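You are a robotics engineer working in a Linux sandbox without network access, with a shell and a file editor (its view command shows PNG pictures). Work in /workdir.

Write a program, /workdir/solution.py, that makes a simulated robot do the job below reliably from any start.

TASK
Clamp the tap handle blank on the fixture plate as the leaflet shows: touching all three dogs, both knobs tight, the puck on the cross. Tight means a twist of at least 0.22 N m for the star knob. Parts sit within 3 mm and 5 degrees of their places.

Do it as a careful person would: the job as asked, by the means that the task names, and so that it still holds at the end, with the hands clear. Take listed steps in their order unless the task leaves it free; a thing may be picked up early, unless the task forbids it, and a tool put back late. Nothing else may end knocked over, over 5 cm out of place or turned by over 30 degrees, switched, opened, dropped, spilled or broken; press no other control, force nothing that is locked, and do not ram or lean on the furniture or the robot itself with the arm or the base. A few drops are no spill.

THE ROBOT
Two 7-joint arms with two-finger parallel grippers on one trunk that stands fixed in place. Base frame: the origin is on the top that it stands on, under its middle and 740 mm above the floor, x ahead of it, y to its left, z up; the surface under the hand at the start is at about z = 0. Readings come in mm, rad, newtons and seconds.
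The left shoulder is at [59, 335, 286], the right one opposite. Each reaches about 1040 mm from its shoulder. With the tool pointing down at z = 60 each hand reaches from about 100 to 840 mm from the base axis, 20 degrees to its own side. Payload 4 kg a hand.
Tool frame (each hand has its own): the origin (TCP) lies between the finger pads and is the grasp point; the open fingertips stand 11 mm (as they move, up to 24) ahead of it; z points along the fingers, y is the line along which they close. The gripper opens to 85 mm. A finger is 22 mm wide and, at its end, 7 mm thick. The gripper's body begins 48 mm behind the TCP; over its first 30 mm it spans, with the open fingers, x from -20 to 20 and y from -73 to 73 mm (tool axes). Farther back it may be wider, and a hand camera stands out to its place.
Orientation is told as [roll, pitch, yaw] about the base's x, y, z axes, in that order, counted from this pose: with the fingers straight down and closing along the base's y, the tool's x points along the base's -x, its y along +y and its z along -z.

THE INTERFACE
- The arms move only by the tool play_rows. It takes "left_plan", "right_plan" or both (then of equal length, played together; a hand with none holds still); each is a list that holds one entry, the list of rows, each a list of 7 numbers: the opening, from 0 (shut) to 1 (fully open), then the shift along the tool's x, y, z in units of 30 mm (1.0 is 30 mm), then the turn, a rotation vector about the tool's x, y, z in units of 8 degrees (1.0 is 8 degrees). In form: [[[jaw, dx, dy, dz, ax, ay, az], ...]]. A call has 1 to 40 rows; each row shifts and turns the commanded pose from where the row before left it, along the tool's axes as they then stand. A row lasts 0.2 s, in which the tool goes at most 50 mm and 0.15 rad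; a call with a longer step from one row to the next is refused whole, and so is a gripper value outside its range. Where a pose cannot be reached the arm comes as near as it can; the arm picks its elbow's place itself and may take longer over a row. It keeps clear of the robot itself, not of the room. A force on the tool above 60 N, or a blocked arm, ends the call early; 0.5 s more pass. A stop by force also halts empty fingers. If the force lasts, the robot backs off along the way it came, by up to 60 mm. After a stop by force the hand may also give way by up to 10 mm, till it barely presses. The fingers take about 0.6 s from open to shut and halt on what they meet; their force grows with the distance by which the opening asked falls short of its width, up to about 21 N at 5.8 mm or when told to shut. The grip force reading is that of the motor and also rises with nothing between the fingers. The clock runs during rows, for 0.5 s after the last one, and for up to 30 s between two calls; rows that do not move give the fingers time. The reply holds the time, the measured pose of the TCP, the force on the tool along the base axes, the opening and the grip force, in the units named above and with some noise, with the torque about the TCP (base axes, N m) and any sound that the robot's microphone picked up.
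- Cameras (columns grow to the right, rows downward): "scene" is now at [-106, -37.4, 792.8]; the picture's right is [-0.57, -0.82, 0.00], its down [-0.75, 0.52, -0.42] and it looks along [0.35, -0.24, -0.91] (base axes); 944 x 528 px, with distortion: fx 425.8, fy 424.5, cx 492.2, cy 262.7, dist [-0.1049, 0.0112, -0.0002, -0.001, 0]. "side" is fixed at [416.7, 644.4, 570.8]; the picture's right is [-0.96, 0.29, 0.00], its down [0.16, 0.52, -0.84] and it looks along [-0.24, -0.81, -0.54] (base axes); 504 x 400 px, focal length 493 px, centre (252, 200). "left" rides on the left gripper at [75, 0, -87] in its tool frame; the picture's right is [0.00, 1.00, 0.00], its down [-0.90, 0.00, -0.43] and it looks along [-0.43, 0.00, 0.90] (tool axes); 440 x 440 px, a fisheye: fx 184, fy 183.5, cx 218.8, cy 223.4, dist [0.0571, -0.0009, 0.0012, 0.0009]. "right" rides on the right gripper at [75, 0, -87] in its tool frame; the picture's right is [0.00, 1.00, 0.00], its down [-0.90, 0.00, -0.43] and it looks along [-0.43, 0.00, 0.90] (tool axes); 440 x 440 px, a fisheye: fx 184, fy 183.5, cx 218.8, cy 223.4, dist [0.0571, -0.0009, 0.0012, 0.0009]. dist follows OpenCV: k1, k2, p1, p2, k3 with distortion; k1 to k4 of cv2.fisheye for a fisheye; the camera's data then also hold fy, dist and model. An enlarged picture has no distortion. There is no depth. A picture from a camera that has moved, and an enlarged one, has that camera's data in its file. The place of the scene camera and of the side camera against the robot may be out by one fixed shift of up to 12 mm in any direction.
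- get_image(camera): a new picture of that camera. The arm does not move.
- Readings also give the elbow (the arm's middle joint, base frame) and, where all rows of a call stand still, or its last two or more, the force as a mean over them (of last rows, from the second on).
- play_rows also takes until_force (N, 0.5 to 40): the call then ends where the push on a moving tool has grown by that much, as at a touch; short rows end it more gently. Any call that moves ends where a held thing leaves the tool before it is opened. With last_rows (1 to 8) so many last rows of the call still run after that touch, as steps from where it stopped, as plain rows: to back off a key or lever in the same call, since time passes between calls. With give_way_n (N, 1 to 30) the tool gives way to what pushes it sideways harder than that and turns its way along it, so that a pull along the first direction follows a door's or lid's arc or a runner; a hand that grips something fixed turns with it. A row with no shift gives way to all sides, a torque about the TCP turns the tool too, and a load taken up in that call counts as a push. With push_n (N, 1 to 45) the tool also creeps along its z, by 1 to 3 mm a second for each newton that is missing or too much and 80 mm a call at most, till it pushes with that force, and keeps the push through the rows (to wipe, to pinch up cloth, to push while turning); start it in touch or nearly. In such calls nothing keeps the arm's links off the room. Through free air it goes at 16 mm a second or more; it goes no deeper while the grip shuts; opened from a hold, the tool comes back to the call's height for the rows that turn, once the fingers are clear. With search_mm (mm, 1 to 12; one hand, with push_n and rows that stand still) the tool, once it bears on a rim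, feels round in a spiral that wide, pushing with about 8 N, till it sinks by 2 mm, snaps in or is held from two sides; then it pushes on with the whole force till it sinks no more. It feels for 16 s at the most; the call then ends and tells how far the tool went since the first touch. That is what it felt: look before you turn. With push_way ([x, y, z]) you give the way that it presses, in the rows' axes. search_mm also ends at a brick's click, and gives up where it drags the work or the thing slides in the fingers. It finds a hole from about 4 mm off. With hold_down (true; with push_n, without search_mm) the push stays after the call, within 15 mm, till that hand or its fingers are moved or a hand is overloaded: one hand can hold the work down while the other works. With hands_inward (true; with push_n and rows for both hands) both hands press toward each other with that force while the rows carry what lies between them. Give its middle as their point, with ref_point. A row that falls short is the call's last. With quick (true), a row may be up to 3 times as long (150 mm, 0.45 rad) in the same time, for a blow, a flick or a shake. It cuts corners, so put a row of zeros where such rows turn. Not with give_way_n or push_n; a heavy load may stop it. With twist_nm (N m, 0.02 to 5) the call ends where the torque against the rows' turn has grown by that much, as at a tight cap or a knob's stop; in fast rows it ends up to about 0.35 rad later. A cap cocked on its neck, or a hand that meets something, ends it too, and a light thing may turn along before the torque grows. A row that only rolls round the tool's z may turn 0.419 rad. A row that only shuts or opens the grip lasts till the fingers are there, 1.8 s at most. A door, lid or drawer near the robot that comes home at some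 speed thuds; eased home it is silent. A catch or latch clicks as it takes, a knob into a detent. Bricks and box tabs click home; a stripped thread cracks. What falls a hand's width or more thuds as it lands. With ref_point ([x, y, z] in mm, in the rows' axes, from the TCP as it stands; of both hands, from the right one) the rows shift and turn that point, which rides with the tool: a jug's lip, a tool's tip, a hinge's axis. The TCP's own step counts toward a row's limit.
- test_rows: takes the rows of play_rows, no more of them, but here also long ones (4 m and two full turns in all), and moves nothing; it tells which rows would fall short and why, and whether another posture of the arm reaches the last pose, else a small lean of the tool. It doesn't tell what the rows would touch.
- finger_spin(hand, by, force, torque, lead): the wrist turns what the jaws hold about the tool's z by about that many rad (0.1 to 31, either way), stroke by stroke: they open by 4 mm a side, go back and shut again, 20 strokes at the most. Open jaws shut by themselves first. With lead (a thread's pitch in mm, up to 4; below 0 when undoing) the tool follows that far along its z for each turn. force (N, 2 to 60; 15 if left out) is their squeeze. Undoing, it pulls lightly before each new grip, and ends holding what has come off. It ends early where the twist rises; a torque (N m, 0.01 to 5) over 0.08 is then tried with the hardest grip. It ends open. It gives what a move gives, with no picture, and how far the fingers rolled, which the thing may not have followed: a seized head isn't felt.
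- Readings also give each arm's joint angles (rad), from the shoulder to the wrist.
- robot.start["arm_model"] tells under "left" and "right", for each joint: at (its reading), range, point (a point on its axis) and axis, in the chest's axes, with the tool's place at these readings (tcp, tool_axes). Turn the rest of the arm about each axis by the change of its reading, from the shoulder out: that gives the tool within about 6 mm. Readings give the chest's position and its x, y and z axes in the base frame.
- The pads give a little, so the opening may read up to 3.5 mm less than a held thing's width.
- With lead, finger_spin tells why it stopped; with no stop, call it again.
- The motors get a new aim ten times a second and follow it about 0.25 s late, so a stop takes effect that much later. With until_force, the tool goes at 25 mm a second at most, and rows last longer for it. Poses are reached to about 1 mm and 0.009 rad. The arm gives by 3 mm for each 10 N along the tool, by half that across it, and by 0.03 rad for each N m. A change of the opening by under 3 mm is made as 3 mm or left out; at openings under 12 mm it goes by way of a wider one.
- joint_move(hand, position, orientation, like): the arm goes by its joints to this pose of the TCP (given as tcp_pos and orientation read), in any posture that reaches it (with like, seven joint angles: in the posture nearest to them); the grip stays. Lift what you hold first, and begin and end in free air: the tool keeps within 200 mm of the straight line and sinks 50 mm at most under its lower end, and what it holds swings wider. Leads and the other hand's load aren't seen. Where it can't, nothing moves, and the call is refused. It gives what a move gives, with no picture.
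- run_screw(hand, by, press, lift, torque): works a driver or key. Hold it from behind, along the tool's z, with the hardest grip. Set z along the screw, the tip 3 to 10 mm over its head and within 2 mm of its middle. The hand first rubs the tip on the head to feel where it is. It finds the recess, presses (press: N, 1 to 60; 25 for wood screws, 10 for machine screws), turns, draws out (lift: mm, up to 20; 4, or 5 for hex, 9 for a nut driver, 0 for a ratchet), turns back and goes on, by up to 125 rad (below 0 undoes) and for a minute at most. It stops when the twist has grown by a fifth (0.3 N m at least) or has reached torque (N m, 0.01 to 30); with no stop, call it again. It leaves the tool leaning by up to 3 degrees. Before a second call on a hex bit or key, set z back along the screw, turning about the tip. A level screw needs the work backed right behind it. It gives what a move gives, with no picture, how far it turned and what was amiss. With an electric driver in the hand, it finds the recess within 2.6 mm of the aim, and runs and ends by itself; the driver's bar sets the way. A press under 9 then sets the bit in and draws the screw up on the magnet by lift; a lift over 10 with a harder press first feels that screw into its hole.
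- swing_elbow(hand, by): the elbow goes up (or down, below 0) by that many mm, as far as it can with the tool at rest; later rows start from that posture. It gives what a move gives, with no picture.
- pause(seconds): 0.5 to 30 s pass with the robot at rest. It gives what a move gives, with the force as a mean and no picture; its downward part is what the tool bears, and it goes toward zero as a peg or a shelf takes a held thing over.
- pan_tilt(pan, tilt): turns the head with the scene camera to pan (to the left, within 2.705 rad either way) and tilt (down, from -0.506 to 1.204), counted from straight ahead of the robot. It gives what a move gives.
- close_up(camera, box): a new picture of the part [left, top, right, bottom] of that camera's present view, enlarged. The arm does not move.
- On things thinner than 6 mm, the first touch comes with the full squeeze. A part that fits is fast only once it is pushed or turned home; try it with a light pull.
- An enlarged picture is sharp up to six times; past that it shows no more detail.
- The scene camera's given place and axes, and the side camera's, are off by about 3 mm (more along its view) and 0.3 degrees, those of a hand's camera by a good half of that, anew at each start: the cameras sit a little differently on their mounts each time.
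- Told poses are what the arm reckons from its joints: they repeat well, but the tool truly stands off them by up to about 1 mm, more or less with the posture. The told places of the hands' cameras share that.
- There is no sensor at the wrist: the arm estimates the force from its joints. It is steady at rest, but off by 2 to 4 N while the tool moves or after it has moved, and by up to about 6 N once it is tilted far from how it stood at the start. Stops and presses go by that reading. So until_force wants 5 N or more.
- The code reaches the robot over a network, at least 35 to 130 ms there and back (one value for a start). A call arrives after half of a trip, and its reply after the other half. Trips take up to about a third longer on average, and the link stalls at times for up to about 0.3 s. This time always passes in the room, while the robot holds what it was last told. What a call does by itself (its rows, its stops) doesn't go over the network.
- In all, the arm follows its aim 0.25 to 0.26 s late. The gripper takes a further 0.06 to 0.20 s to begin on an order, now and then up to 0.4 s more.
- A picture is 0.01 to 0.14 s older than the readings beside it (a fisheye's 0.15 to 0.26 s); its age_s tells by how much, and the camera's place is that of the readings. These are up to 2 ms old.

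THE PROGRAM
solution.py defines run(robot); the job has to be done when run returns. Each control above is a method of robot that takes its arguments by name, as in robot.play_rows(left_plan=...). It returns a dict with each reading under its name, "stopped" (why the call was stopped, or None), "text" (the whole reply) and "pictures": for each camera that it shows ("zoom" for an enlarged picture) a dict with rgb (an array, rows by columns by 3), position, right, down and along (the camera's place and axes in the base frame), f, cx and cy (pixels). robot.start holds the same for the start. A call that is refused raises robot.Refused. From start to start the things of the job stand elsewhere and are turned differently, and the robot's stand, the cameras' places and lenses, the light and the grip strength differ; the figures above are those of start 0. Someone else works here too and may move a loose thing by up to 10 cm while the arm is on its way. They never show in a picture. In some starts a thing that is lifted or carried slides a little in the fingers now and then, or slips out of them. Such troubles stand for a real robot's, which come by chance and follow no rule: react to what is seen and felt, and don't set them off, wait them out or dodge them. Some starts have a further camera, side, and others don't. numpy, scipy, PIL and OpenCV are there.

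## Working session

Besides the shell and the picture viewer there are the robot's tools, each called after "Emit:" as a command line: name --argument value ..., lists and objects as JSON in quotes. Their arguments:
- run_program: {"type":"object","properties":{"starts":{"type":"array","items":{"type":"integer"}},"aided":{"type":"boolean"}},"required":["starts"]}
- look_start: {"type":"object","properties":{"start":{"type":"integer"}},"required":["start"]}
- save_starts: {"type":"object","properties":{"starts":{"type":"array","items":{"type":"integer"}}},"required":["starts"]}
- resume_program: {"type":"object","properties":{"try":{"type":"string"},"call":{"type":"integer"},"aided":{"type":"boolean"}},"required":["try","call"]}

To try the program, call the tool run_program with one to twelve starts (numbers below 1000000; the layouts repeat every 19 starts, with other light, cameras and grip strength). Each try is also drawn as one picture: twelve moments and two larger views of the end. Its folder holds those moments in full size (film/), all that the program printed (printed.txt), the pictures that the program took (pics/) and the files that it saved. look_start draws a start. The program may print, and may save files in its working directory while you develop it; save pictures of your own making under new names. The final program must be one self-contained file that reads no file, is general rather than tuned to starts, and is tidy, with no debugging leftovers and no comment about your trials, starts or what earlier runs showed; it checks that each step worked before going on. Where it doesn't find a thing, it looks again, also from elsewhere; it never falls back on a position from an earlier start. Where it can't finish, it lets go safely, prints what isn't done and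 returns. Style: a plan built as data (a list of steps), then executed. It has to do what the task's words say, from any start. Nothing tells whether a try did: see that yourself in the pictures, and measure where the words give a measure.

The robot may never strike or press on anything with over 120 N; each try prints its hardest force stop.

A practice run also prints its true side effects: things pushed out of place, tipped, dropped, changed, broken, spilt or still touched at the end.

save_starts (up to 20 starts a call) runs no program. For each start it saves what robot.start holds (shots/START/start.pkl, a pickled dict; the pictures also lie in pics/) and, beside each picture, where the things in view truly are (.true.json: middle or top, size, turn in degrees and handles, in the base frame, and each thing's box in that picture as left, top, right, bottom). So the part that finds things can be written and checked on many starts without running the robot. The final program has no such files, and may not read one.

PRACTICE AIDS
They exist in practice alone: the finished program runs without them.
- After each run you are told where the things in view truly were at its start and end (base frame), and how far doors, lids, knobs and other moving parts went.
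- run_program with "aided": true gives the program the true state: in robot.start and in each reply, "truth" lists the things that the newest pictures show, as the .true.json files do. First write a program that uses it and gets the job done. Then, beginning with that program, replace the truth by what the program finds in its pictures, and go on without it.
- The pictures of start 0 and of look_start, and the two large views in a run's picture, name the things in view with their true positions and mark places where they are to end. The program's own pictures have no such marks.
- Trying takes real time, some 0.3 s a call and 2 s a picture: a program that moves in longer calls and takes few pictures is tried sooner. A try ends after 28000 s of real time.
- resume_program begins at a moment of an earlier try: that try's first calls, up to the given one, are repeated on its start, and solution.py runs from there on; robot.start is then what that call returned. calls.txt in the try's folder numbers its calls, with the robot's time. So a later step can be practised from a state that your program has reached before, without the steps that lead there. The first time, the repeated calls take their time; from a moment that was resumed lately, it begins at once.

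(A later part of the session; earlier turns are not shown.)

```bash
cd /workdir; ls; ls runs | tail; wc -l src/*.py; cat src/p1*.py src/p2*.py
```

```text
dev
pics
runs
shots
solution.py
src
start0
019_start49
019_start50
019_start51
019_start52
019_start53
019_start54
019_start55
019_start56
020_start16
020_start9
   96 src/p1_geometry.py
  227 src/p2_shapes.py
  225 src/p3_arm.py
   46 src/p4_camera.py
  383 src/p5_vision.py
  166 src/p6_grips.py
  197 src/p7_cell.py
  348 src/p8_work.py
   44 src/p9_plan.py
 1732 total
"""Clamp the tap handle blank on the fixture plate, in the order that the leaflet gives.

Poses are 4x4 matrices in the base frame. Lengths are in mm; angles are in degrees, joint angles in rad.
"""
import copy
import functools
import itertools
from collections import Counter
from dataclasses import dataclass

import cv2
import numpy as np
from scipy.spatial.transform import Rotation


class Trouble(Exception):
    """A move or a step did not turn out as meant."""


# ---------------------------------------------------------------- geometry

X, Y, Z = np.eye(3)
DOWN = np.diag([-1.0, 1.0, -1.0, 1.0])  # a tool with its fingers straight down


def norm(vectors):
    return np.linalg.norm(vectors, axis=-1)


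def unit(vectors):
    return vectors / np.maximum(norm(vectors), 1e-9)[..., None]


def frame(axes, origin):
    pose = np.zeros(np.broadcast_shapes(np.shape(axes)[:-2], np.shape(origin)[:-1]) + (4, 4))
    pose[..., :3, :3], pose[..., :3, 3], pose[..., 3, 3] = axes, origin, 1
    return pose


def shift(x=0.0, y=0.0, z=0.0):
    return frame(np.eye(3), np.stack(np.broadcast_arrays(x, y, z), -1))


def spin(vectors):
    """The rotation matrices of rotation vectors (rad)."""
    vectors = np.asarray(vectors, float)
    return Rotation.from_rotvec(vectors.reshape(-1, 3)).as_matrix().reshape(vectors.shape + (3,))


def turn(axis, degrees):
    return frame(spin(np.radians(degrees)[..., None] * axis), np.zeros(3))


def inverse(pose):
    back = np.swapaxes(pose[..., :3, :3], -1, -2)
    return frame(back, -(back @ pose[..., :3, 3:])[..., 0])


def carry(pose, points):
    """Points (n, 3), given in the frame of each pose, in the frame that the poses are given in."""
    return points @ np.swapaxes(pose[..., :3, :3], -1, -2) + pose[..., None, :3, 3]


def origin(pose):
    return pose[..., :3, 3]


def rotation_between(a, b):
    """The rotation vector (rad, base axes) that turns pose a into pose b."""
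    matrix = b[..., :3, :3] @ np.swapaxes(a[..., :3, :3], -1, -2)
    return Rotation.from_matrix(matrix.reshape(-1, 3, 3)).as_rotvec().reshape(matrix.shape[:-1])


def apart(a, b):
    """How far two poses are apart, in mm and in degrees."""
    trace = (a[..., :3, :3] * b[..., :3, :3]).sum((-1, -2))
    return norm(origin(a) - origin(b)), np.degrees(np.arccos(np.clip((trace - 1) / 2, -1, 1)))


def angle(a, b):
    return np.degrees(np.arccos(np.clip((unit(a) * unit(b)).sum(-1), -1, 1)))


def tilt(pose):
    return angle(pose[..., :3, 2], Z)


def heading(pose):
    return np.degrees(np.arctan2(pose[..., 1, 0], pose[..., 0, 0]))


def grid(*values):
    """All combinations of the values, as one flat array for each."""
    return [axis.ravel() for axis in np.meshgrid(*values, indexing='ij')]


# ---------------------------------------------------------------- the things of the job

@dataclass(frozen=True)
class Solid:
    """An upright prism: a box or, if round, a cylinder, which may have lobes. A box may slope down to its nose."""
    x: float
    y: float
    half_x: float
    half_y: float
    low: float
    high: float
    round: bool = False
    colour: str = ''
    lobe_depth: float = 0.0
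    bevel: float = 0.0
    nose: tuple = (0.0, 0.0)  # length and drop of the slope


def box(length, width, low, high, x=0.0, y=0.0, **looks):
    return Solid(x, y, length / 2, width / 2, low, high, **looks)


def rod(diameter, low, high, x=0.0, y=0.0, **looks):
    return Solid(x, y, diameter / 2, diameter / 2, low, high, True, **looks)


def circle(diameter, x, y, z, lobe_depth=0.0):
    around = np.linspace(0, 2 * np.pi, 49)
    radius = diameter / 2 - lobe_depth * np.sin(3 * around) ** 2
    return np.c_[x + radius * np.cos(around), y + radius * np.sin(around), np.full(49, z)]


PLATE_TOP = 18.0
STUDS = [(-90, -20), (90, -20)]
HOLES = [(u, v) for u in range(-135, 136, 45) for v in (-65, -20, 25, 70) if (u, v) not in STUDS]
FIXTURES = ('plate', 'board', 'leaflet')
PARTS = {'blank': 1, 'strip': 1, 'bar': 2, 'puck': 1, 'dog': 3, 'knob': 2, 'post': 2}  # how many there are of each
SYMMETRY = {'blank': 180, 'strip': 180, 'bar': 360, 'puck': 15, 'dog': 15, 'knob': 60, 'post': 15}
WIDTHS = {'blank': 55, 'strip': 55, 'bar': 24, 'puck': 30, 'dog': 16, 'knob': 37.5, 'post': 22}  # between the fingers

SOLIDS = {
    'plate': [box(320, 180, 0, PLATE_TOP)] + [rod(8, PLATE_TOP, 70, *stud) for stud in STUDS],
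    'board': [box(230, 200, 0, 12, colour='plywood'), box(40, 170, 12, 28, -80, 0), box(40, 110, 12, 28, -10, 30),
              rod(7, 12, 22, 70, -28), rod(7, 12, 22, 70, 52)],
    'leaflet': [box(308, 420, -2, 0, 154)],
    'dog': [rod(16, 0, 22, colour='brass', bevel=0.3), rod(9.5, -13.5, 0, colour='brass')],
    'post': [rod(22, 0, 32, colour='grey', bevel=0.2), rod(9.5, -13.5, 0, colour='grey')],
    'knob': [rod(41.8, 11.5, 23, colour='grey', lobe_depth=5, bevel=0.5), rod(18, 0, 11.5)],
    'puck': [rod(30, 0, 12, colour='blue', bevel=0.2), rod(24.7, 12, 16)],
    'strip': [box(250, 55, 0, 8, colour='fibreboard')],
    'blank': [box(250, 55, 0, 24, colour='walnut')],
    'bar': [box(103, 24, 0, 12, -4.5, colour='red', nose=(17, 9))],
    'column': [rod(112, 0, 345)],
    'mast': [rod(110, 0, 55), box(170, 76, 50, 120, -15), rod(130, 110, 900, -55)],
    'link': [rod(112, -56, 56)],
}
MARKS = {  # lines that show on a thing's upper side
    'plate': [circle(10, *hole, PLATE_TOP) for hole in HOLES],
    'board': [circle(10.5, *hole, 28) for hole in ((-80, -60), (-80, 0), (-80, 60), (-10, 0), (-10, 60))],
    'blank': [circle(diameter, 0, 0, 24) for diameter in (37.7, 41.9)],
    'bar': [circle(9.6, 0, 0, 12), np.array([[30, -12, 12], [30, 12, 12]])],
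}
EXTENT = {kind: max(np.hypot(abs(s.x) + s.half_x, abs(s.y) + s.half_y) for s in solids) + 20
          for kind, solids in SOLIDS.items()}


def is_round(kind):
    return SOLIDS[kind][0].round


def attitudes(tilts, step=360, spins=(0,)):
    """Ways to stand or lie: spun about the own axis, then tilted toward azimuths a step apart."""
    tilts, azimuths, spins = grid(tilts, np.arange(0, 360, step), spins)
    return (turn(Z, azimuths) @ turn(Y, tilts) @ turn(Z, spins))[(tilts % 180 > 0) | (azimuths == 0)]


@dataclass(eq=False)
class Thing:
    kind: str
    pose: np.ndarray

    @property
    def centre(self):
        solid = SOLIDS[self.kind][0]
        return (self.pose @ [solid.x, solid.y, (solid.low + solid.high) / 2, 1])[:3]

    def turn_by(self, vector):
        """Turns the thing about its centre by a rotation vector (rad)."""
        self.pose = frame(spin(vector), self.centre) @ shift(*-self.centre) @ self.pose


def solid_distance(solid, points):
    """The signed distance from a solid of points given in its thing's frame."""
    def outside(a, b):
        return np.sqrt(np.maximum(a, 0) ** 2 + np.maximum(b, 0) ** 2) + np.minimum(np.maximum(a, b), 0)

    x, y, z = points[..., 0] - solid.x, points[..., 1] - solid.y, points[..., 2]
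    if solid.round:
        side = np.sqrt(x * x + y * y) - solid.half_x
        if solid.lobe_depth:
            side += solid.lobe_depth * np.sin(3 * np.arctan2(y, x)) ** 2
    else:
        side = outside(np.abs(x) - solid.half_x, np.abs(y) - solid.half_y)
    nose, drop = solid.nose
    top = solid.high - drop * np.clip((x - solid.half_x) / nose + 1, 0, 1) if nose else solid.high
    return outside(side, np.maximum(solid.low - z, z - top))


@functools.cache
def rims_of(solid):
    """The closed upper and lower outline of a solid."""
    if solid.round:
        return (circle(2 * (solid.half_x - solid.bevel), solid.x, solid.y, solid.high - solid.bevel / 2, solid.lobe_depth),
                circle(2 * solid.half_x, solid.x, solid.y, solid.low, solid.lobe_depth))
    x, y, (nose, drop) = solid.half_x, solid.half_y, solid.nose
    side = [(-x, y, 0), (x - nose, y, 0), (x, y, -drop)] if nose else [(-x, y, 0), (x, y, 0)]
    upper = np.array([*(np.array(side) * [1, -1, 1]), *side[::-1], (-x, -y, 0)]) + [solid.x, solid.y, solid.high]
    return upper, upper * [1, 1, 0] + solid.low * Z


@functools.cache
def balls_of(kind):
    """Balls (x, y, z, radius) that fill a thing."""
    balls = []
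    for solid in SOLIDS[kind]:
        half = np.array([solid.half_x, solid.half_y, (solid.high - solid.low) / 2])
        radius = min(half.min(), 8)
        spans = [np.linspace(radius - h, h - radius, int(np.ceil((h - radius) / 7)) + 1) for h in half]
        points = np.stack(grid(*spans), -1)
        if solid.round:
            points[:, :2] = unit(points[:, :2]) * np.abs(points[:, :2]).max(1, keepdims=True)
        balls += [[*point, radius] for point in points + [solid.x, solid.y, (solid.high + solid.low) / 2]]
    return np.array(balls)


def carry_balls(pose, balls):
    return np.c_[carry(pose, balls[:, :3]), balls[:, 3]]


def fingertip(opening):
    """How far the fingertips stand ahead of the TCP."""
    return np.sqrt(57.1 ** 2 - (opening / 2 - 5) ** 2) - 32.9


def gripper_balls(opening):
    """Balls (x, y, z, radius) that fill the gripper, in the tool frame; the first eight are the fingertips' corners."""
    tip, half = fingertip(opening), opening / 2
    knuckle, link = np.array([half + 14, tip - 53]), np.array([30 + opening / 4.2, -88])
    finger = [(x, half + y, tip, 0) for x in (-11, 11) for y in (0, 7)]
    finger += [(x, half + 3.5, tip - z, 3.5) for x in (-7.5, 0, 7.5) for z in (3.5, 9, 15, 22, 29, 36)]
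    finger += [(x, half + 7, tip - z, 6.5) for x in (-4.5, 4.5) for z in (13, 22, 31)]
    finger += [(0, half + 10, tip - 41, 11)]
    finger += [(0, *(knuckle + share * (link - knuckle)), 14 + 4 * share) for share in (0, 0.33, 0.67, 1)]
    balls = [(x, side * y, z, radius) for x, y, z, radius in finger for side in (1, -1)]
    balls += [(0, y, z, 21) for y in (-20, 0, 20) for z in (-68, -88)]
    balls += [(0, 0, -118, 40), (0, 0, -145, 40), (-38, 0, -98, 20), (-38, 0, -114, 20), (52, 0, -105, 18),
              (83, 0, -100, 24)]
    balls += [(57, y, -155, 27) for y in (-28, 0, 28)] + [(0, 0, z, 46) for z in (-185, -225, -265, -310)]
    return np.array(balls, float)


def lowest(poses, balls):
    """The height of the lowest point of balls that ride with the poses."""
    heights = (poses[..., 2, :3] @ ball[:3] - ball[3] for ball in balls)
    return functools.reduce(np.minimum, heights) + poses[..., 2, 3]


class World:
    """What is known to stand on the table. Beyond the area of the job the hands keep high."""

    def __init__(self, things=()):
        self.things = list(things)
        self.lost = []  # things that are no longer where they were last known to be
        self.area = None

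    def all(self, kind):
        return [thing for thing in self.things if thing.kind == kind]

    @property
    def plate(self):
        return self.all('plate')[0]

    def add(self, thing):
        self.things.append(thing)
        if thing.kind != 'leaflet':
            places = carry(thing.pose, np.vstack(rims_of(SOLIDS[thing.kind][0])))[:, :2]
            corners = np.vstack([places - 100, places + 100, *(() if self.area is None else self.area)])
            self.area = corners.min(0), corners.max(0)

    def forget(self, thing):
        self.things.remove(thing)
        self.lost.append(thing)

    def missing(self, kind):
        return PARTS[kind] - len(self.all(kind))

    def distance_to_limits(self, points, floor):
        """The distance of points from a floor over the table and from the limits that the hands keep within."""
        x, y, z = np.moveaxis(points, -1, 0)
        if self.area is None:
            above = z - 270
        else:
            inside = np.minimum(points[..., :2] - self.area[0], self.area[1] - points[..., :2]).min(-1)
            above = np.minimum(z - floor, np.maximum(inside, z - 170))
        return np.minimum(above, np.minimum(640 - x, 830 - np.abs(y)))

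    def distance_to_things(self, points, others=(), ignore=()):
        """The distance of points from the nearest thing, up to 70 mm."""
        flat = points.reshape(-1, 3)
        nearest = np.full(len(flat), 70.0)
        bounds = flat[:, :2].min(0), flat[:, :2].max(0)
        for thing in [*self.things, *others]:
            place = origin(thing.pose)[:2]
            if thing in ignore or norm(place - np.clip(place, *bounds)) > EXTENT[thing.kind] + 70:
                continue
            local = carry(inverse(thing.pose), flat)
            for solid in SOLIDS[thing.kind]:
                near = np.flatnonzero((np.abs(local[:, 0] - solid.x) < solid.half_x + 70)
                                      & (np.abs(local[:, 1] - solid.y) < solid.half_y + 70)
                                      & (local[:, 2] < solid.high + 70))
                nearest[near] = np.minimum(nearest[near], solid_distance(solid, local[near]))
        return nearest.reshape(points.shape[:-1])

    def distance(self, points, others=(), ignore=(), floor=0.0):
        return np.minimum(self.distance_to_limits(points, floor), self.distance_to_things(points, others, ignore))
```

```bash
cd /workdir; cat src/p3*.py src/p4*.py
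```

```text
# ---------------------------------------------------------------- the arms

FULL_OPENING = 85.0
HIGH = 88.0  # the height that hands and loads keep when they travel


class Arm:
    """One arm: its kinematics, its free paths and its moves."""

    def __init__(self, cell, side, start):
        self.cell, self.side = cell, side
        self.opening = min(FULL_OPENING, start[side + '_width'])
        self.held, self.hold, self.held_width = None, None, 0  # the load, its pose in the tool frame and its width
        self.failures = []  # tool poses at which something went wrong
        model = start['arm_model'][side]
        chest = frame(np.transpose(start['chest axes']), start['chest position'])
        self.at, self.limits = np.array(model['at']), np.array(model['range'])
        self.points = carry(chest, np.array(model['point']))
        self.axes = unit(np.array(model['axis']) @ chest[:3, :3].T)
        self.model_tool = chest @ frame(np.transpose(model['tool_axes']), model['tcp'])
        self.twists = np.zeros((7, 4, 4))
        self.twists[:, :3, :3] = np.cross(np.eye(3), self.axes[:, None])
        self.twists[:, :3, 3] = np.cross(self.points, self.axes)
        self.upright, points, axes = self.forward(np.zeros(7))
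        self.signs = np.sign([axis[1 if joint % 2 else 2] for joint, axis in enumerate(axes)])
        self.shoulder = np.array([*points[0, :2], points[1, 2]])
        self.lengths = np.diff([*points[1::2, 2], self.upright[2, 3]])
        self.column = Thing('column', shift(*self.shoulder[:2]))
        outward = np.sign(self.shoulder[1])
        self.rest = shift(*(self.shoulder + [170, 295 * outward, 50])) @ turn(Z, 180 + 60 * outward) @ DOWN
        self.at_rest = self.as_obstacles(self.posture(self.rest)[0])

    # readings

    def reading(self, name):
        return np.array(self.cell.reply[f'{self.side}_{name}'], float)

    @property
    def pose(self):
        axes = Rotation.from_euler('xyz', self.reading('orientation')).as_matrix()
        return frame(axes, self.reading('tcp_pos')) @ DOWN

    @property
    def joints(self):
        return self.reading('joint angles')

    @property
    def width(self):
        return float(self.reading('width'))

    @property
    def resting(self):
        return apart(self.pose, self.rest)[0] < 20

    # kinematics

    def forward(self, joints):
        """The tool's pose and a point and the axis of each joint."""
        change = (joints - self.at)[..., None, None]
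        links = np.eye(4) + np.sin(change) * self.twists + (1 - np.cos(change)) * (self.twists @ self.twists)
        for joint in range(1, 7):
            links[..., joint, :, :] = links[..., joint - 1, :, :] @ links[..., joint, :, :]
        points = carry(links, self.points[:, None])[..., 0, :]
        return links[..., 6, :, :] @ self.model_tool, points, (links[..., :3, :3] @ self.axes[..., None])[..., 0]

    def posture(self, poses):
        """Rough joint angles for tool poses with the elbow up, and how far (rad) they keep from all limits."""
        upper, fore, hand = self.lengths
        x, y, z = np.moveaxis(origin(poses) - hand * poses[..., :3, 2] - self.shoulder, -1, 0)
        span = np.sqrt(x * x + y * y + z * z)
        bend = np.arccos(np.clip((span ** 2 - upper ** 2 - fore ** 2) / (2 * upper * fore), -1, 1))
        swing = np.arctan2(y, x)
        lift = np.arctan2(np.hypot(x, y), z) - np.arctan2(fore * np.sin(bend), upper + fore * np.cos(bend))
        forearm = spin(swing[..., None] * Z) @ spin((lift + bend)[..., None] * Y)
        wrist = np.swapaxes(forearm, -1, -2) @ poses[..., :3, :3] @ self.upright[:3, :3].T
        joints = self.signs * np.stack([swing, lift, 0 * swing, bend, np.arctan2(wrist[..., 1, 2], wrist[..., 0, 2]),
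                                        np.arccos(np.clip(wrist[..., 2, 2], -1, 1)),
                                        np.arctan2(wrist[..., 2, 1], -wrist[..., 2, 0])], -1)
        room = np.minimum(joints - self.limits[:, 0], self.limits[:, 1] - joints) - [0.9, 0, 0, 0, 1.3, 0, 0.25]
        return joints, np.minimum(room.min(-1), np.minimum(bend - 0.35, np.abs(joints[..., 5]) - 0.25))

    def solve(self, pose, joints):
        """The joint angles for a tool pose, near the given ones."""
        for _ in range(6):
            tool, points, axes = self.forward(joints)
            miss = np.r_[(origin(pose) - origin(tool)) / 300, rotation_between(tool, pose)]
            jacobian = np.hstack([np.cross(axes, origin(tool) - points) / 300, axes])
            joints = joints + jacobian @ np.linalg.solve(jacobian.T @ jacobian + 1e-3 * np.eye(6), miss)
        return joints

    def effort(self, poses, since=None):
        """A cost of going to tool poses: about the seconds it takes, more near joint limits, infinite beyond."""
        joints, room = self.posture(poses)
        seconds = np.abs(joints - (self.joints if since is None else since)).max(-1) / 0.6
        return np.where(room > 0.04, seconds + 25 * np.maximum(0, 0.3 - room), np.inf)

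    # free paths

    def link_points(self, joints):
        shoulder, elbow, wrist = np.moveaxis(self.forward(joints)[1][..., 1::2, None, :], -3, 0)
        share = np.linspace(0.2, 1, 5)[:, None]
        return np.concatenate([shoulder + share * (elbow - shoulder), elbow + share * (wrist - elbow)], -2)

    def as_obstacles(self, joints):
        points = [*self.link_points(joints), *carry(self.forward(joints)[0], np.outer([-30, -110, -200], Z))]
        return [Thing('link', shift(*point)) for point in points]

    @property
    def other(self):
        return next(arm for arm in self.cell.arms if arm is not self)

    def link_clearance(self, joints, others=None):
        """How far the upper arm and forearm keep from everything; the other arm counts as resting unless given."""
        body = [part for part in self.cell.trunk if part is not self.column] + (others or self.other.at_rest)
        return self.cell.world.distance(self.link_points(joints), body).min(-1) - 50

    def balls(self):
        """The balls of the gripper and of what it holds."""
        if self.held is None:
            return gripper_balls(self.opening)
        return np.vstack([gripper_balls(self.width), carry_balls(self.hold, balls_of(self.held.kind))])

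    def clearance(self, poses, balls, ignore=(), floor=0.0, others=None):
        """How far balls that ride with the tool keep from everything, at each of the poses."""
        body = self.cell.trunk + (others or self.other.at_rest)
        return (self.cell.world.distance(carry(poses, balls[:, :3]), body, ignore, floor) - balls[:, 3]).min(-1)

    def route(self, goal):
        """Tool poses along a free way to the goal, or None."""
        start, balls = self.pose, self.balls()
        others = self.other.as_obstacles(self.other.joints)
        ends = self.clearance(np.array([start, goal]), balls, floor=HIGH - 18, others=others)
        first, last = self.joints, self.solve(goal, self.posture(goal)[0])
        middle = self.posture(shift(*(self.shoulder + [300, -0.45 * self.shoulder[1], 20])) @ turn(Z, 180) @ DOWN)[0]
        raised = [[self.solve(shift(z=rise) @ start, first), self.solve(shift(z=rise) @ goal, last)]
                  for rise in (40, 90, 160)]
        ways = [[], raised[0][:1], raised[0][1:], *raised, [middle], [raised[1][0], middle, raised[1][1]]]
        for growth, vias in itertools.product((0.1, 0.0), ways):
            stops = [first, *vias, last]
            joints = np.vstack([np.linspace(a, b, int(np.abs(a - b).max() / 0.04) + 2)
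                                for a, b in zip(stops, stops[1:])])
            if np.abs(np.clip(joints, *self.limits.T) - joints).max() > 0.02:
                continue
            poses = self.forward(joints)[0]
            share = np.linspace(0, 1, len(poses))[:, None]
            poses[:, :3, 3] += (1 - share) * origin(start - poses[0]) + share * origin(goal - poses[-1])
            wanted = np.minimum(15, np.minimum(ends[0] - 2 + growth * apart(poses, start)[0],
                                               ends[1] - 2 + growth * apart(poses, goal)[0]))
            if (growth or wanted.min() > 0) and self.link_clearance(joints, others).min() > 0 \
                    and (self.clearance(poses, balls, floor=HIGH - 18, others=others) >= wanted).all():
                return [*poses[1:-1], goal]
        return None

    # moves

    def rows(self, poses, step=40.0, twist=7.5):
        """Rows that lead from the present pose along the poses, each of at most `step` mm and `twist` degrees."""
        path = np.array([self.pose, *poses])
        length, swing = apart(path[:-1], path[1:])
        marks = np.r_[0, np.cumsum(np.maximum(np.maximum(length / step, swing / twist), 1e-6))]
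        rows, last = [], path[0]
        for mark in np.linspace(0, marks[-1], int(np.ceil(marks[-1])) + 1)[1:]:
            leg = min(np.searchsorted(marks, mark), len(poses))
            a, b, share = path[leg - 1], path[leg], (mark - marks[leg - 1]) / (marks[leg] - marks[leg - 1])
            pose = frame(spin(share * rotation_between(a, b)) @ a[:3, :3], origin(a + share * (b - a)))
            change = inverse(last) @ pose
            rows.append(self.row(origin(change), np.degrees(rotation_between(np.eye(4), change))))
            last = pose
        return rows

    def row(self, move=(0, 0, 0), degrees=(0, 0, 0)):
        return [self.opening / FULL_OPENING, *(float(mm) / 30 for mm in move), *(float(d) / 8 for d in degrees)]

    def play(self, rows, **options):
        """Plays rows; tells why they were stopped, or None."""
        for first in range(0, len(rows), 40):
            self.cell.call('play_rows', **{self.side + '_plan': [rows[first:first + 40]]}, **options)
            if self.held and self.width < 0.6 * self.held_width:
                thing = self.give_up_load()
                raise Trouble(f'the {thing.kind} slipped out of the fingers')
            if self.cell.reply['stopped']:
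                break
        return self.cell.reply['stopped']

    def go(self, *poses):
        """Moves through free air and checks that the hand has arrived."""
        stopped = self.play(self.rows(poses) + [self.row()])
        distance, degrees = apart(self.pose, poses[-1])
        if stopped or distance > 5 or degrees > 2:
            self.fail(poses[-1], f'the {self.side} hand did not arrive ({stopped or "it fell short"})')

    def travel(self, goal):
        path = self.route(goal)
        if path is None:
            self.fail(goal, f'no free way for the {self.side} hand')
        self.go(*path)

    def feel(self, goal, beyond=(0, 0, 0), force=7.0):
        """Moves gently to the goal and on by `beyond`, unless it meets something; tells how far it is from the goal."""
        left = apart(self.pose, goal)[0]
        while True:
            stopped = self.play(self.rows([shift(*beyond) @ goal], step=5) + [self.row()], until_force=force)
            before, left = left, apart(self.pose, goal)[0]
            if not stopped or left < 1.5 or before - left < 1:
                return left

    def own_axes(self, vector):
        return [float(part) for part in vector @ self.pose[:3, :3]]

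    def set_opening(self, opening):
        self.opening = float(np.clip(opening, 0, FULL_OPENING))
        self.play([self.row()])

    def give_up_load(self):
        """Notes that the fingers no longer hold their load, which then has to be looked for."""
        thing, self.held = self.held, None
        thing.pose = self.pose @ self.hold
        self.cell.world.lost.append(thing)
        return thing

    def fail(self, pose, message):
        self.failures.append(pose)
        raise Trouble(message)


# ---------------------------------------------------------------- cameras

def picture_pose(picture):
    return frame(np.column_stack([picture['right'], picture['down'], picture['along']]), picture['position'])


class Camera:
    """The scene camera or a hand's camera, with the correction found for its mount."""

    def __init__(self, cell, name, picture, arm=None):
        self.cell, self.name, self.lens, self.arm = cell, name, picture, arm
        self.mount = inverse(arm.pose) @ picture_pose(picture) if arm else picture_pose(picture)
        self.correction = np.eye(4)
        self.stiffness = 0.3 / np.repeat([2.0, 0.003] if arm else [8.0, 0.005], 3) ** 2  # against shifts and turns
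        logs = np.log(picture['rgb'].reshape(-1, 3) + 8.0)
        self.cast = np.median(logs - logs[:, 1:2], 0)  # the tint of the light

    @property
    def pose(self):
        return self.arm.pose @ self.mount if self.arm else self.mount

    def pixels(self, points):
        """Where points, given in the camera's frame, lie in its plain picture."""
        sideways = np.maximum(norm(points[:, :2]), 1e-9)
        off_axis = np.arctan2(sideways, points[:, 2])
        if self.lens.get('model') != 'fisheye':
            off_axis = np.tan(np.minimum(off_axis, 1.0))
        k1, k2 = self.lens.get('dist', (0, 0))[:2]
        radius = self.lens['f'] * off_axis * (1 + k1 * off_axis ** 2 + k2 * off_axis ** 4)
        return [self.lens['cx'], self.lens['cy']] + points[:, :2] * (radius / sideways)[:, None]

    def look(self, point, half_width):
        """An enlarged picture of what lies within half_width (mm) to either side of the point."""
        size = np.array(self.lens['rgb'].shape[1::-1])
        local = carry(inverse(self.pose), np.array([point], float))[0]
        half = half_width * norm(local) / local[2] * np.array([1, size[1] / size[0], 0])
        corners = self.pixels(local + half * [[-1, -1, 0], [1, -1, 0], [-1, 1, 0], [1, 1, 0]])
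        low = np.clip([corners[::2, 0].max(), corners[:2, 1].max()], 0, size - 20)
        high = np.clip([corners[1::2, 0].min(), corners[2:, 1].min()], low + 20, size)
        reply = self.cell.robot.close_up(camera=self.name, box=[int(round(edge)) for edge in (*low, *high)])
        view = View(self, reply['pictures']['zoom'])
        if self.arm:
            view.cover(carry_balls(self.arm.pose, gripper_balls(self.arm.width)))
        return view
```

```bash
cd /workdir; cat src/p5*.py
```

```text
# ---------------------------------------------------------------- finding things by their edges

COLOURS = {  # how well a pixel's log(red/green) and log(green/blue) fit a material, from 0 to 1
    'brass': lambda rg, gb: (gb - 0.45) / 0.2,
    'grey': lambda rg, gb: (0.33 - np.abs(rg + gb)) / 0.12,
    'blue': lambda rg, gb: (-rg - gb - 0.2) / 0.2,
    'red': lambda rg, gb: (rg - 0.4) / 0.2,
    'plywood': lambda rg, gb: (rg + gb - 0.15) / 0.15,
    'fibreboard': lambda rg, gb: np.minimum(gb - rg - 0.01, gb - 0.1) / 0.06,
    'walnut': lambda rg, gb: np.minimum(rg - gb + 0.09, rg - 0.13) / 0.06,
}
DIRECTIONS = 12


class View:
    """An enlarged picture, reduced to its sharp edges and its colours."""

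    def __init__(self, camera, picture):
        self.camera, self.told = camera, picture_pose(picture)
        self.focal, self.middle = picture['f'], np.array([picture['cx'], picture['cy']])
        self.rgb = picture['rgb']
        self.size = np.array(self.rgb.shape[1::-1])
        self.hidden = np.zeros(self.rgb.shape[:2], np.uint8)
        smooth = cv2.GaussianBlur(self.rgb.astype(np.float32), (0, 0), 0.8)
        light = cv2.GaussianBlur(smooth, (0, 0), 3) + 15
        across, down = cv2.Sobel(smooth, -1, 1, 0) / light, cv2.Sobel(smooth, -1, 0, 1) / light
        xx, xy, yy = (cv2.transform(a * b, np.ones((1, 3))) for a, b in ((across, across), (across, down), (down, down)))
        self.normal = 0.5 * np.arctan2(2 * xy, xx - yy)
        slope = np.sqrt(xx + yy)
        rows, columns = np.indices(slope.shape, np.float32)
        cos, sin = np.cos(self.normal), np.sin(self.normal)
        far_back, back, ahead, far_ahead = (
            cv2.remap(slope, columns + step * cos, rows + step * sin, cv2.INTER_LINEAR, borderMode=cv2.BORDER_REPLICATE)
            for step in (-3, -1, 1, 3))
        self.offset = (ahead - back) / np.maximum(2 * (2 * slope - ahead - back), 1e-6)
        noise = np.percentile(slope[::3, ::3], 30)
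        crest = np.maximum(slope - (far_back + far_ahead) / 2 - 0.7 * noise, 0) * (np.abs(self.offset) < 0.7)
        self.strength = crest / (crest + 1.5 * noise + 0.01)

    @property
    def pose(self):
        return self.told @ self.camera.correction

    @property
    def eye(self):
        return origin(self.pose)

    def project(self, points):
        local = carry(inverse(self.pose), points)
        return self.middle + self.focal * local[..., :2] / np.maximum(local[..., 2:], 1)

    def rays(self, pixels):
        return np.c_[(pixels - self.middle) / self.focal, np.ones(len(pixels))] @ self.pose[:3, :3].T

    def onto_level(self, rays, height):
        return self.eye[:2] + rays[:, :2] * (height - self.eye[2]) / np.minimum(rays[:, 2:], -0.05)

    def cover(self, balls):
        """Marks what the balls (base frame) hide."""
        depth = carry(inverse(self.pose), balls[:, :3])[:, 2]
        for pixel, radius, z in zip(self.project(balls[:, :3]), balls[:, 3], depth):
            if z > radius + 10:
                cv2.circle(self.hidden, tuple(map(int, pixel)), int(self.focal * (radius + 1) / z), 1, -1)

    def cover_things(self, things):
        for thing in things:
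            for solid in SOLIDS[thing.kind]:
                corners = carry(thing.pose, np.vstack(rims_of(solid)))
                corners = corners[carry(inverse(self.pose), corners)[:, 2] > 60]
                if len(corners):
                    cv2.fillConvexPoly(self.hidden, cv2.convexHull(self.project(corners).astype(np.int32)), 1)

    def without(self, things):
        """The same view with the edges of these things taken out."""
        view = copy.copy(self)
        view.strength = self.strength.copy()
        for thing in things:
            points = outline(thing.kind, thing.pose, self.eye, 1.5)[0]
            radius = int(1.5 + self.focal / norm(thing.centre - self.eye))
            for pixel in self.project(points[self.shows(points)]).astype(int).tolist():
                cv2.circle(view.strength, pixel, radius, 0, -1)
        return view

    def footprint(self, nearest):
        """The corners of the part of the table that the view takes in."""
        places = self.onto_level(self.rays(self.size * np.array([[0, 0], [0, 1], [1, 0], [1, 1]])), 20)
        return np.clip([places.min(0), places.max(0)], [nearest, -830], [640, 830])

    def index(self, pixels):
        column, row = np.moveaxis(np.clip(np.rint(pixels), 0, self.size - 1).astype(int), -1, 0)
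        return row, column

    def shows(self, points):
        pixels = self.project(points)
        return ((pixels > 2) & (pixels < self.size - 3)).all(-1) & (self.hidden[self.index(pixels)] == 0)

    def colour_fit(self, colour, points):
        logs = np.log(self.rgb[self.index(self.project(points))] + 8.0) - self.camera.cast
        return np.clip(COLOURS[colour](logs[..., 0] - logs[..., 1], logs[..., 1] - logs[..., 2]), 0, 1)

    def edge_maps(self, corner, shape, cell, height):
        """The edges as seen on a level grid, one map for each direction, each edge spread by a cell."""
        rows, columns = np.nonzero((self.strength > 0.15) & (self.hidden == 0))
        pixels, normal = np.c_[columns, rows], self.normal[rows, columns]
        places = self.onto_level(self.rays(pixels), height)
        cells = np.rint((places - corner) / cell).astype(int)
        inside = ((cells >= 0) & (cells < shape)).all(1)
        along = self.onto_level(self.rays((pixels + np.c_[-np.sin(normal), np.cos(normal)])[inside]), height)
        maps = np.zeros((DIRECTIONS, *shape), np.float32)
        np.maximum.at(maps, (direction_of(along - places[inside]), *cells[inside].T), self.strength[rows, columns][inside])
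        maps = np.maximum(maps, 0.8 * np.maximum(np.roll(maps, 1, 0), np.roll(maps, -1, 0)))
        maps = np.array([0.3 * layer + 0.7 * cv2.dilate(layer, np.ones((3, 3))) for layer in maps])
        return maps - 0.6 * maps.mean(0)

    def match(self, points, tangents, reach):
        """For model edges: their normals, how far along these the picture's edges lie, and how good these are."""
        sight = points - self.eye
        normals = unit(np.cross(sight, tangents))
        pixels = self.project(points)
        along = unit(self.project(points + 0.1 * tangents) - pixels)
        across = along[:, ::-1] * [1, -1]
        per_mm = ((self.project(points + 0.1 * normals) - pixels) * across).sum(1)[:, None] / 0.1
        steps = np.linspace(-2, 2, int(np.clip(5 * reach * np.median(np.abs(per_mm)), 7, 61)) | 1) * reach
        index = self.index(pixels[:, None] + (steps * per_mm)[..., None] * across[:, None])
        normal = np.stack([np.cos(self.normal[index]), np.sin(self.normal[index])], -1)
        found = np.stack(index[::-1], -1) + np.clip(self.offset[index], -1, 1)[..., None] * normal
        gaps = ((found - pixels[:, None]) * across[:, None]).sum(-1) / per_mm
        quality = self.strength[index] * (normal * across[:, None]).sum(-1) ** 12 * np.exp(-0.5 * (gaps / reach) ** 2)
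        best = np.arange(len(points)), quality.argmax(1)
        return normals, gaps[best], quality[best]


def direction_of(vectors):
    return np.rint(np.arctan2(vectors[:, 1], vectors[:, 0]) / np.pi * DIRECTIONS).astype(int) % DIRECTIONS


def outline(kind, pose, eye, spacing):
    """Evenly spread points on the edges of a thing that show from the eye, and the edges' directions there."""
    eye = carry(inverse(pose), eye[None])[0]
    starts, ends = [], []
    for solid in SOLIDS[kind]:
        upper, lower = rims_of(solid)
        sides = np.diff(lower, axis=0)
        facing = (eye[0] - lower[:-1, 0]) * sides[:, 1] > (eye[1] - lower[:-1, 1]) * sides[:, 0]
        corners = (facing != np.roll(facing, 1)) | (facing & (not solid.round))
        for a, b, shown in ((upper, upper[1:], facing | (eye[2] > solid.high)),
                            (lower, lower[1:], facing | (eye[2] < solid.low)), (upper, lower[:-1], corners)):
            starts.append(a[:-1][shown])
            ends.append(b[shown])
    for line in MARKS.get(kind, ()):
        if eye[2] > line[0, 2]:
            starts.append(line[:-1])
            ends.append(line[1:])
    starts, edges = np.vstack(starts), np.vstack(ends) - np.vstack(starts)
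    lengths = norm(np.cross(edges, unit(eye - starts))) + 1e-6
    total = np.cumsum(lengths)
    marks = np.arange(spacing / 2, total[-1], spacing)
    which = np.searchsorted(total, marks)
    points = starts[which] + edges[which] * (1 - (total[which] - marks) / lengths[which])[:, None]
    sight = sight_lines(points, eye)
    shown = np.min([solid_distance(solid, sight).min(1) for solid in SOLIDS[kind]], 0) > -0.3
    return carry(pose, points[shown]), unit(edges[which][shown]) @ pose[:3, :3].T


def sight_lines(points, eye):
    return points[:, None] + unit(eye - points)[:, None] * np.array([1.5, 3, 6, 10, 15, 21, 28, 36, 46, 58])[:, None]


@functools.cache
def skin_of(kind):
    """A kind's colour, and points just inside the solids that have it."""
    solids = [solid for solid in SOLIDS[kind] if solid.colour]
    points = []
    for solid in solids:
        rim = np.vstack([rim[:-1:max(1, len(rim) // 6)] for rim in rims_of(solid)])
        inward = [solid.x, solid.y, (solid.low + solid.high) / 2] - rim
        points.append(rim + 0.05 * inward + 1.5 * unit(inward))
    return (solids[0].colour, np.vstack(points)) if solids else (None, None)


def search(kind, views, rests, low, high, heights, cell, count):
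    """The likeliest poses of a kind with its middle between the places low and high and at one of the heights."""
    height, middle = np.mean(heights), Thing(kind, np.eye(4)).centre
    border = int((EXTENT[kind] * (2 if kind == 'leaflet' else 1) + np.ptp(heights)) / cell) + 4
    inner = np.ceil((high - low) / cell).astype(int) + 1
    corner, shape = low - border * cell, inner + 2 * border
    colour, skin = skin_of(kind)
    level = np.stack([*grid(*(corner[i] + cell * np.arange(shape[i]) for i in range(2))), np.full(shape.prod(), height)], -1)
    layers = [[*view.edge_maps(corner, shape, cell, height),
               (view.colour_fit(colour, level) - 1).reshape(shape).astype(np.float32) if colour else None]
              for view in views]
    centre = np.r_[(low + high) / 2, height]
    slack = int(np.ptp(heights) / 2 / cell) + 1
    found = []
    for rest in rests:
        pose = shift(*centre) @ rest @ shift(*-middle)
        totals = np.zeros((len(heights), *inner), np.float32)
        for view, maps in zip(views, layers):
            points, tangents = outline(kind, pose, view.eye, max(2.5 * cell, EXTENT[kind] / 12))
            places = view.onto_level(points - view.eye, height)
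            directions = direction_of(view.onto_level(points + 0.1 * tangents - view.eye, height) - places)
            parts = [(places, directions, 1 / (len(places) + 6))]
            if colour:
                parts.append((view.onto_level(carry(pose, skin) - view.eye, height), [DIRECTIONS] * len(skin), 0.4 / len(skin)))
            score = 0
            for places, channels, weight in parts:
                cells = np.clip(np.rint((places - centre[:2]) / cell).astype(int) + border - slack, 0, 2 * (border - slack))
                total = np.zeros(inner + 2 * slack, np.float32)
                for channel, (i, j) in zip(channels, cells.tolist()):
                    total += maps[channel][i:i + len(total), j:j + total.shape[1]]
                score = score + weight * total
            slant = (centre - view.eye)[:2] / (view.eye[2] - height)
            for total, z in zip(totals, heights):
                i, j = np.clip(np.rint(slant * (z - height) / cell).astype(int) + slack, 0, 2 * slack)
                total += score[i:i + inner[0], j:j + inner[1]]
        best = totals.max(0)
        for _ in range(min(count, 4)):
            i, j = np.unravel_index(best.argmax(), best.shape)
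            place = np.r_[low + cell * np.array([i, j]), heights[totals[:, i, j].argmax()]]
            found.append((best[i, j] / len(views), shift(*(place - centre)) @ pose))
            near = int(12 / cell)
            best[max(0, i - near):i + near, max(0, j - near):j + near] = -9
    return sorted(found, key=lambda item: -item[0])


def in_sight(points, thing, view, world):
    """Which points of a thing lie in a view, with no other thing before them."""
    shown = view.shows(points)
    if world:
        shown &= world.distance_to_things(sight_lines(points, view.eye), ignore=[thing]).min(1) > -1
    return shown


def evidence(thing, view, world, reach):
    """The thing's edges that the view can show, matched with the picture's; and the share of all edges that they are."""
    points, tangents = outline(thing.kind, thing.pose, view.eye, np.clip(EXTENT[thing.kind] / 35, 1, 4))
    shown = in_sight(points, thing, view, world)
    if not shown.any():
        return points[:0], points[:0], points[:0, 0], points[:0, 0], 0.0
    return points[shown], *view.match(points[shown], tangents[shown], reach), shown.mean()


def support(thing, views, world=None):
    """How well the views bear a thing's pose out (0 to 1), and the share of its edges that they can show."""
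    matches = [evidence(thing, view, world, 0.25 + 0.7 * norm(thing.centre - view.eye) / view.focal) for view in views]
    quality = np.concatenate([match[3] for match in matches])
    score = quality.sum() / (len(quality) + 10)
    colour, skin = skin_of(thing.kind)
    if colour:
        points = carry(thing.pose, skin)
        fits = np.concatenate([view.colour_fit(colour, points)[in_sight(points, thing, view, world)] for view in views])
        score *= min(1, 0.3 + 1.4 * fits.mean()) if len(fits) else 1
    return score, max(match[4] for match in matches)


ANY_WAY = np.eye(6)
LEVEL = np.eye(6)[[0, 1, 2, 5]]
SLIDING = np.eye(6)[[0, 1, 5]]


def fit(thing, views, freedom, world=None, reaches=(2.0, 1.4, 1.0, 0.7, 0.5, 0.4)):
    """Moves a thing within its freedom (rows of shifts and turns) until its edges lie on those of the views."""
    for reach in reaches:
        points, normals, gaps, quality = (np.concatenate(parts) for parts in
                                          zip(*(evidence(thing, view, world, reach)[:4] for view in views)))
        jacobian = np.c_[normals, np.cross(points - thing.centre, normals) / 20] @ freedom.T
        step = robust_step(jacobian, gaps, quality, reach, 0.15 * np.eye(len(freedom))) @ freedom
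        thing.pose = shift(*step[:3]) @ thing.pose
        thing.turn_by(step[3:] / 20)
    return thing


def robust_step(jacobian, gaps, quality, reach, damping, pull=0.0):
    weights = quality
    for _ in range(3):
        step = np.linalg.solve(jacobian.T * weights @ jacobian + damping, jacobian.T * weights @ gaps + pull)
        weights = quality / (1 + ((gaps - jacobian @ step) / (0.5 * reach)) ** 2)
    return step


def calibrate(plate, views, world=None):
    """Finds the plate's place together with how the cameras of the views sit on their mounts."""
    cameras = list(dict.fromkeys(view.camera for view in views))
    prior = np.concatenate([[0, 0, 0]] + [camera.stiffness for camera in cameras])
    for reach in (5, 4, 3, 2, 1.4, 1.0, 0.7, 0.5, 0.4):
        jacobians, gaps, weights = [], [], []
        for view in views:
            points, normals, gap, quality, _ = evidence(plate, view, world, reach)
            jacobian = np.zeros((len(points), len(prior)))
            jacobian[:, :3] = np.c_[normals, np.cross(points - plate.centre, normals)] @ SLIDING.T
            first, axes = 3 + 6 * cameras.index(view.camera), view.pose[:3, :3]
            jacobian[:, first:first + 6] = -np.c_[normals @ axes, np.cross(points - view.eye, normals) @ axes]
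            jacobians.append(jacobian)
            gaps.append(gap)
            weights.append(quality)
        state = np.concatenate([[0, 0, 0]] + [np.r_[origin(camera.correction), rotation_between(np.eye(4), camera.correction)]
                                              for camera in cameras])
        step = robust_step(np.vstack(jacobians), np.concatenate(gaps), np.concatenate(weights), reach,
                           np.diag(prior + 1e-3), -prior * state)
        plate.pose = shift(*step[:2]) @ plate.pose @ turn(Z, np.degrees(step[2]))
        for camera, change in zip(cameras, step[3:].reshape(-1, 6)):
            camera.correction = camera.correction @ frame(spin(change[3:]), change[:3])


@dataclass(frozen=True)
class Sweep:
    """How an overview is searched for a kind."""
    rests: np.ndarray
    height: float  # of the thing's centre
    cell: float
    window: float  # the width searched with one perspective, as a share of the eye's height
    nearest: float = -50.0  # how far ahead of the robot the search begins


SWEEPS = {
    'plate': Sweep(turn(Z, np.arange(0, 360, 3.0)), 9, 3, 1.0),
    'board': Sweep(turn(Z, np.arange(0, 360, 3.0)), 6, 3, 1.0),
    'leaflet': Sweep(turn(Z, np.arange(-20, 21, 2.0)) @ turn(Y, -59.0), 131, 4, 0.12, 420),
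    'blank': Sweep(turn(Z, np.arange(0, 180, 2.0)), 32, 3, 0.6),
    'strip': Sweep(turn(Z, np.arange(0, 180, 2.0)), 24, 3, 1.0),
    'bar': Sweep(turn(Z, np.arange(0, 360, 5.0)), 26, 2.5, 0.6),
    'puck': Sweep(attitudes((0, 40, 110), 45), 20, 2, 0.35),
    'dog': Sweep(np.vstack([attitudes((0, 45), 45), attitudes((95,), 20)]), 24, 2, 0.2),
    'knob': Sweep(np.vstack([attitudes((0,), spins=range(0, 60, 15)), attitudes((45,), 45, (0, 30))]), 24, 2, 0.25),
    'post': Sweep(np.vstack([attitudes((0, 45), 45), attitudes((95,), 15)]), 26, 2, 0.18),
}
CLOSE_RESTS = {
    'puck': attitudes((0, 35, 60, 90, 120, 150, 180), 20),
    'dog': attitudes((0, 25, 48, 70, 90, 105, 180), 15),
    'knob': np.vstack([attitudes((0, 180), spins=range(0, 60, 10)), attitudes((30, 52), 20, (0, 20, 40)),
                       attitudes((90, 135), 20, (30,))]),
    'post': attitudes((0, 25, 48, 70, 90, 102, 180), 15),
}
WIDE_REACHES = (5, 3, 2, 1.4, 1.0, 0.7, 0.5, 0.4)
CONFIRMED = 0.42  # the support from which a thing counts as found
CONVINCING = 0.5  # the support from which no other pose is tried for a thing that is where it was expected


def sightings(kind, views):
    """Rough guesses of where things of a kind are in overviews, the likeliest first."""
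    sweep, found = SWEEPS[kind], []
    for view in views:
        low, high = view.footprint(sweep.nearest)
        counts = np.ceil((high - low) / (sweep.window * view.eye[2])).astype(int)
        for index in np.ndindex(*counts):
            first, last = (low + (high - low) * (np.array(index) + side) / counts for side in (0, 1))
            found += search(kind, [view], sweep.rests, first, last, [sweep.height], sweep.cell, PARTS.get(kind, 1))
    guesses = []
    for score, pose in sorted(found, key=lambda item: -item[0]):
        guess = Thing(kind, pose)
        if score > 0.13 and len(guesses) < 8 \
                and all(norm(guess.centre - other.centre) > min(EXTENT[kind] / 2, 40) for other in guesses):
            guesses.append(guess)
    return guesses


def levelled(thing):
    """A copy of a thing that is turned upright."""
    level = copy.copy(thing)
    level.turn_by(np.radians(tilt(thing.pose)) * unit(np.cross(thing.pose[:3, 2], Z)))
    return level


def identify(guess, views, world):
    """The pose that close views from several sides bear out best for a thing near the guess, with its support."""
    kind, place = guess.kind, guess.centre
    if is_round(kind):
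        rests, reach, cell, reaches = CLOSE_RESTS[kind], 20, 1.2, WIDE_REACHES[2:]
    else:
        yaws, pitches, rolls = grid(heading(guess.pose) + np.add.outer(range(0, SYMMETRY[kind], 180), range(-6, 7, 2)).ravel(),
                                    (0, -6, 6, -13, 13), (0, -20, 20))
        rests, reach, cell, reaches = turn(Z, yaws) @ turn(Y, pitches) @ turn(X, rolls), 25, 2.0, WIDE_REACHES[1:]
    heights = np.arange(max(4, place[2] - 22), place[2] + 23, 2.0)
    rated = []
    for _, pose in search(kind, views, rests, place[:2] - reach, place[:2] + reach, heights, cell, 1)[:7]:
        thing = fit(Thing(kind, pose), views, ANY_WAY, world, reaches)
        rated.append((support(thing, views, world)[0], thing))
        if tilt(thing.pose) < (8 if is_round(kind) else 15):
            level = fit(levelled(thing), views, LEVEL, world, reaches)
            rated.append((support(level, views, world)[0] * 1.12, level))
    return max(rated, key=lambda item: item[0])
```

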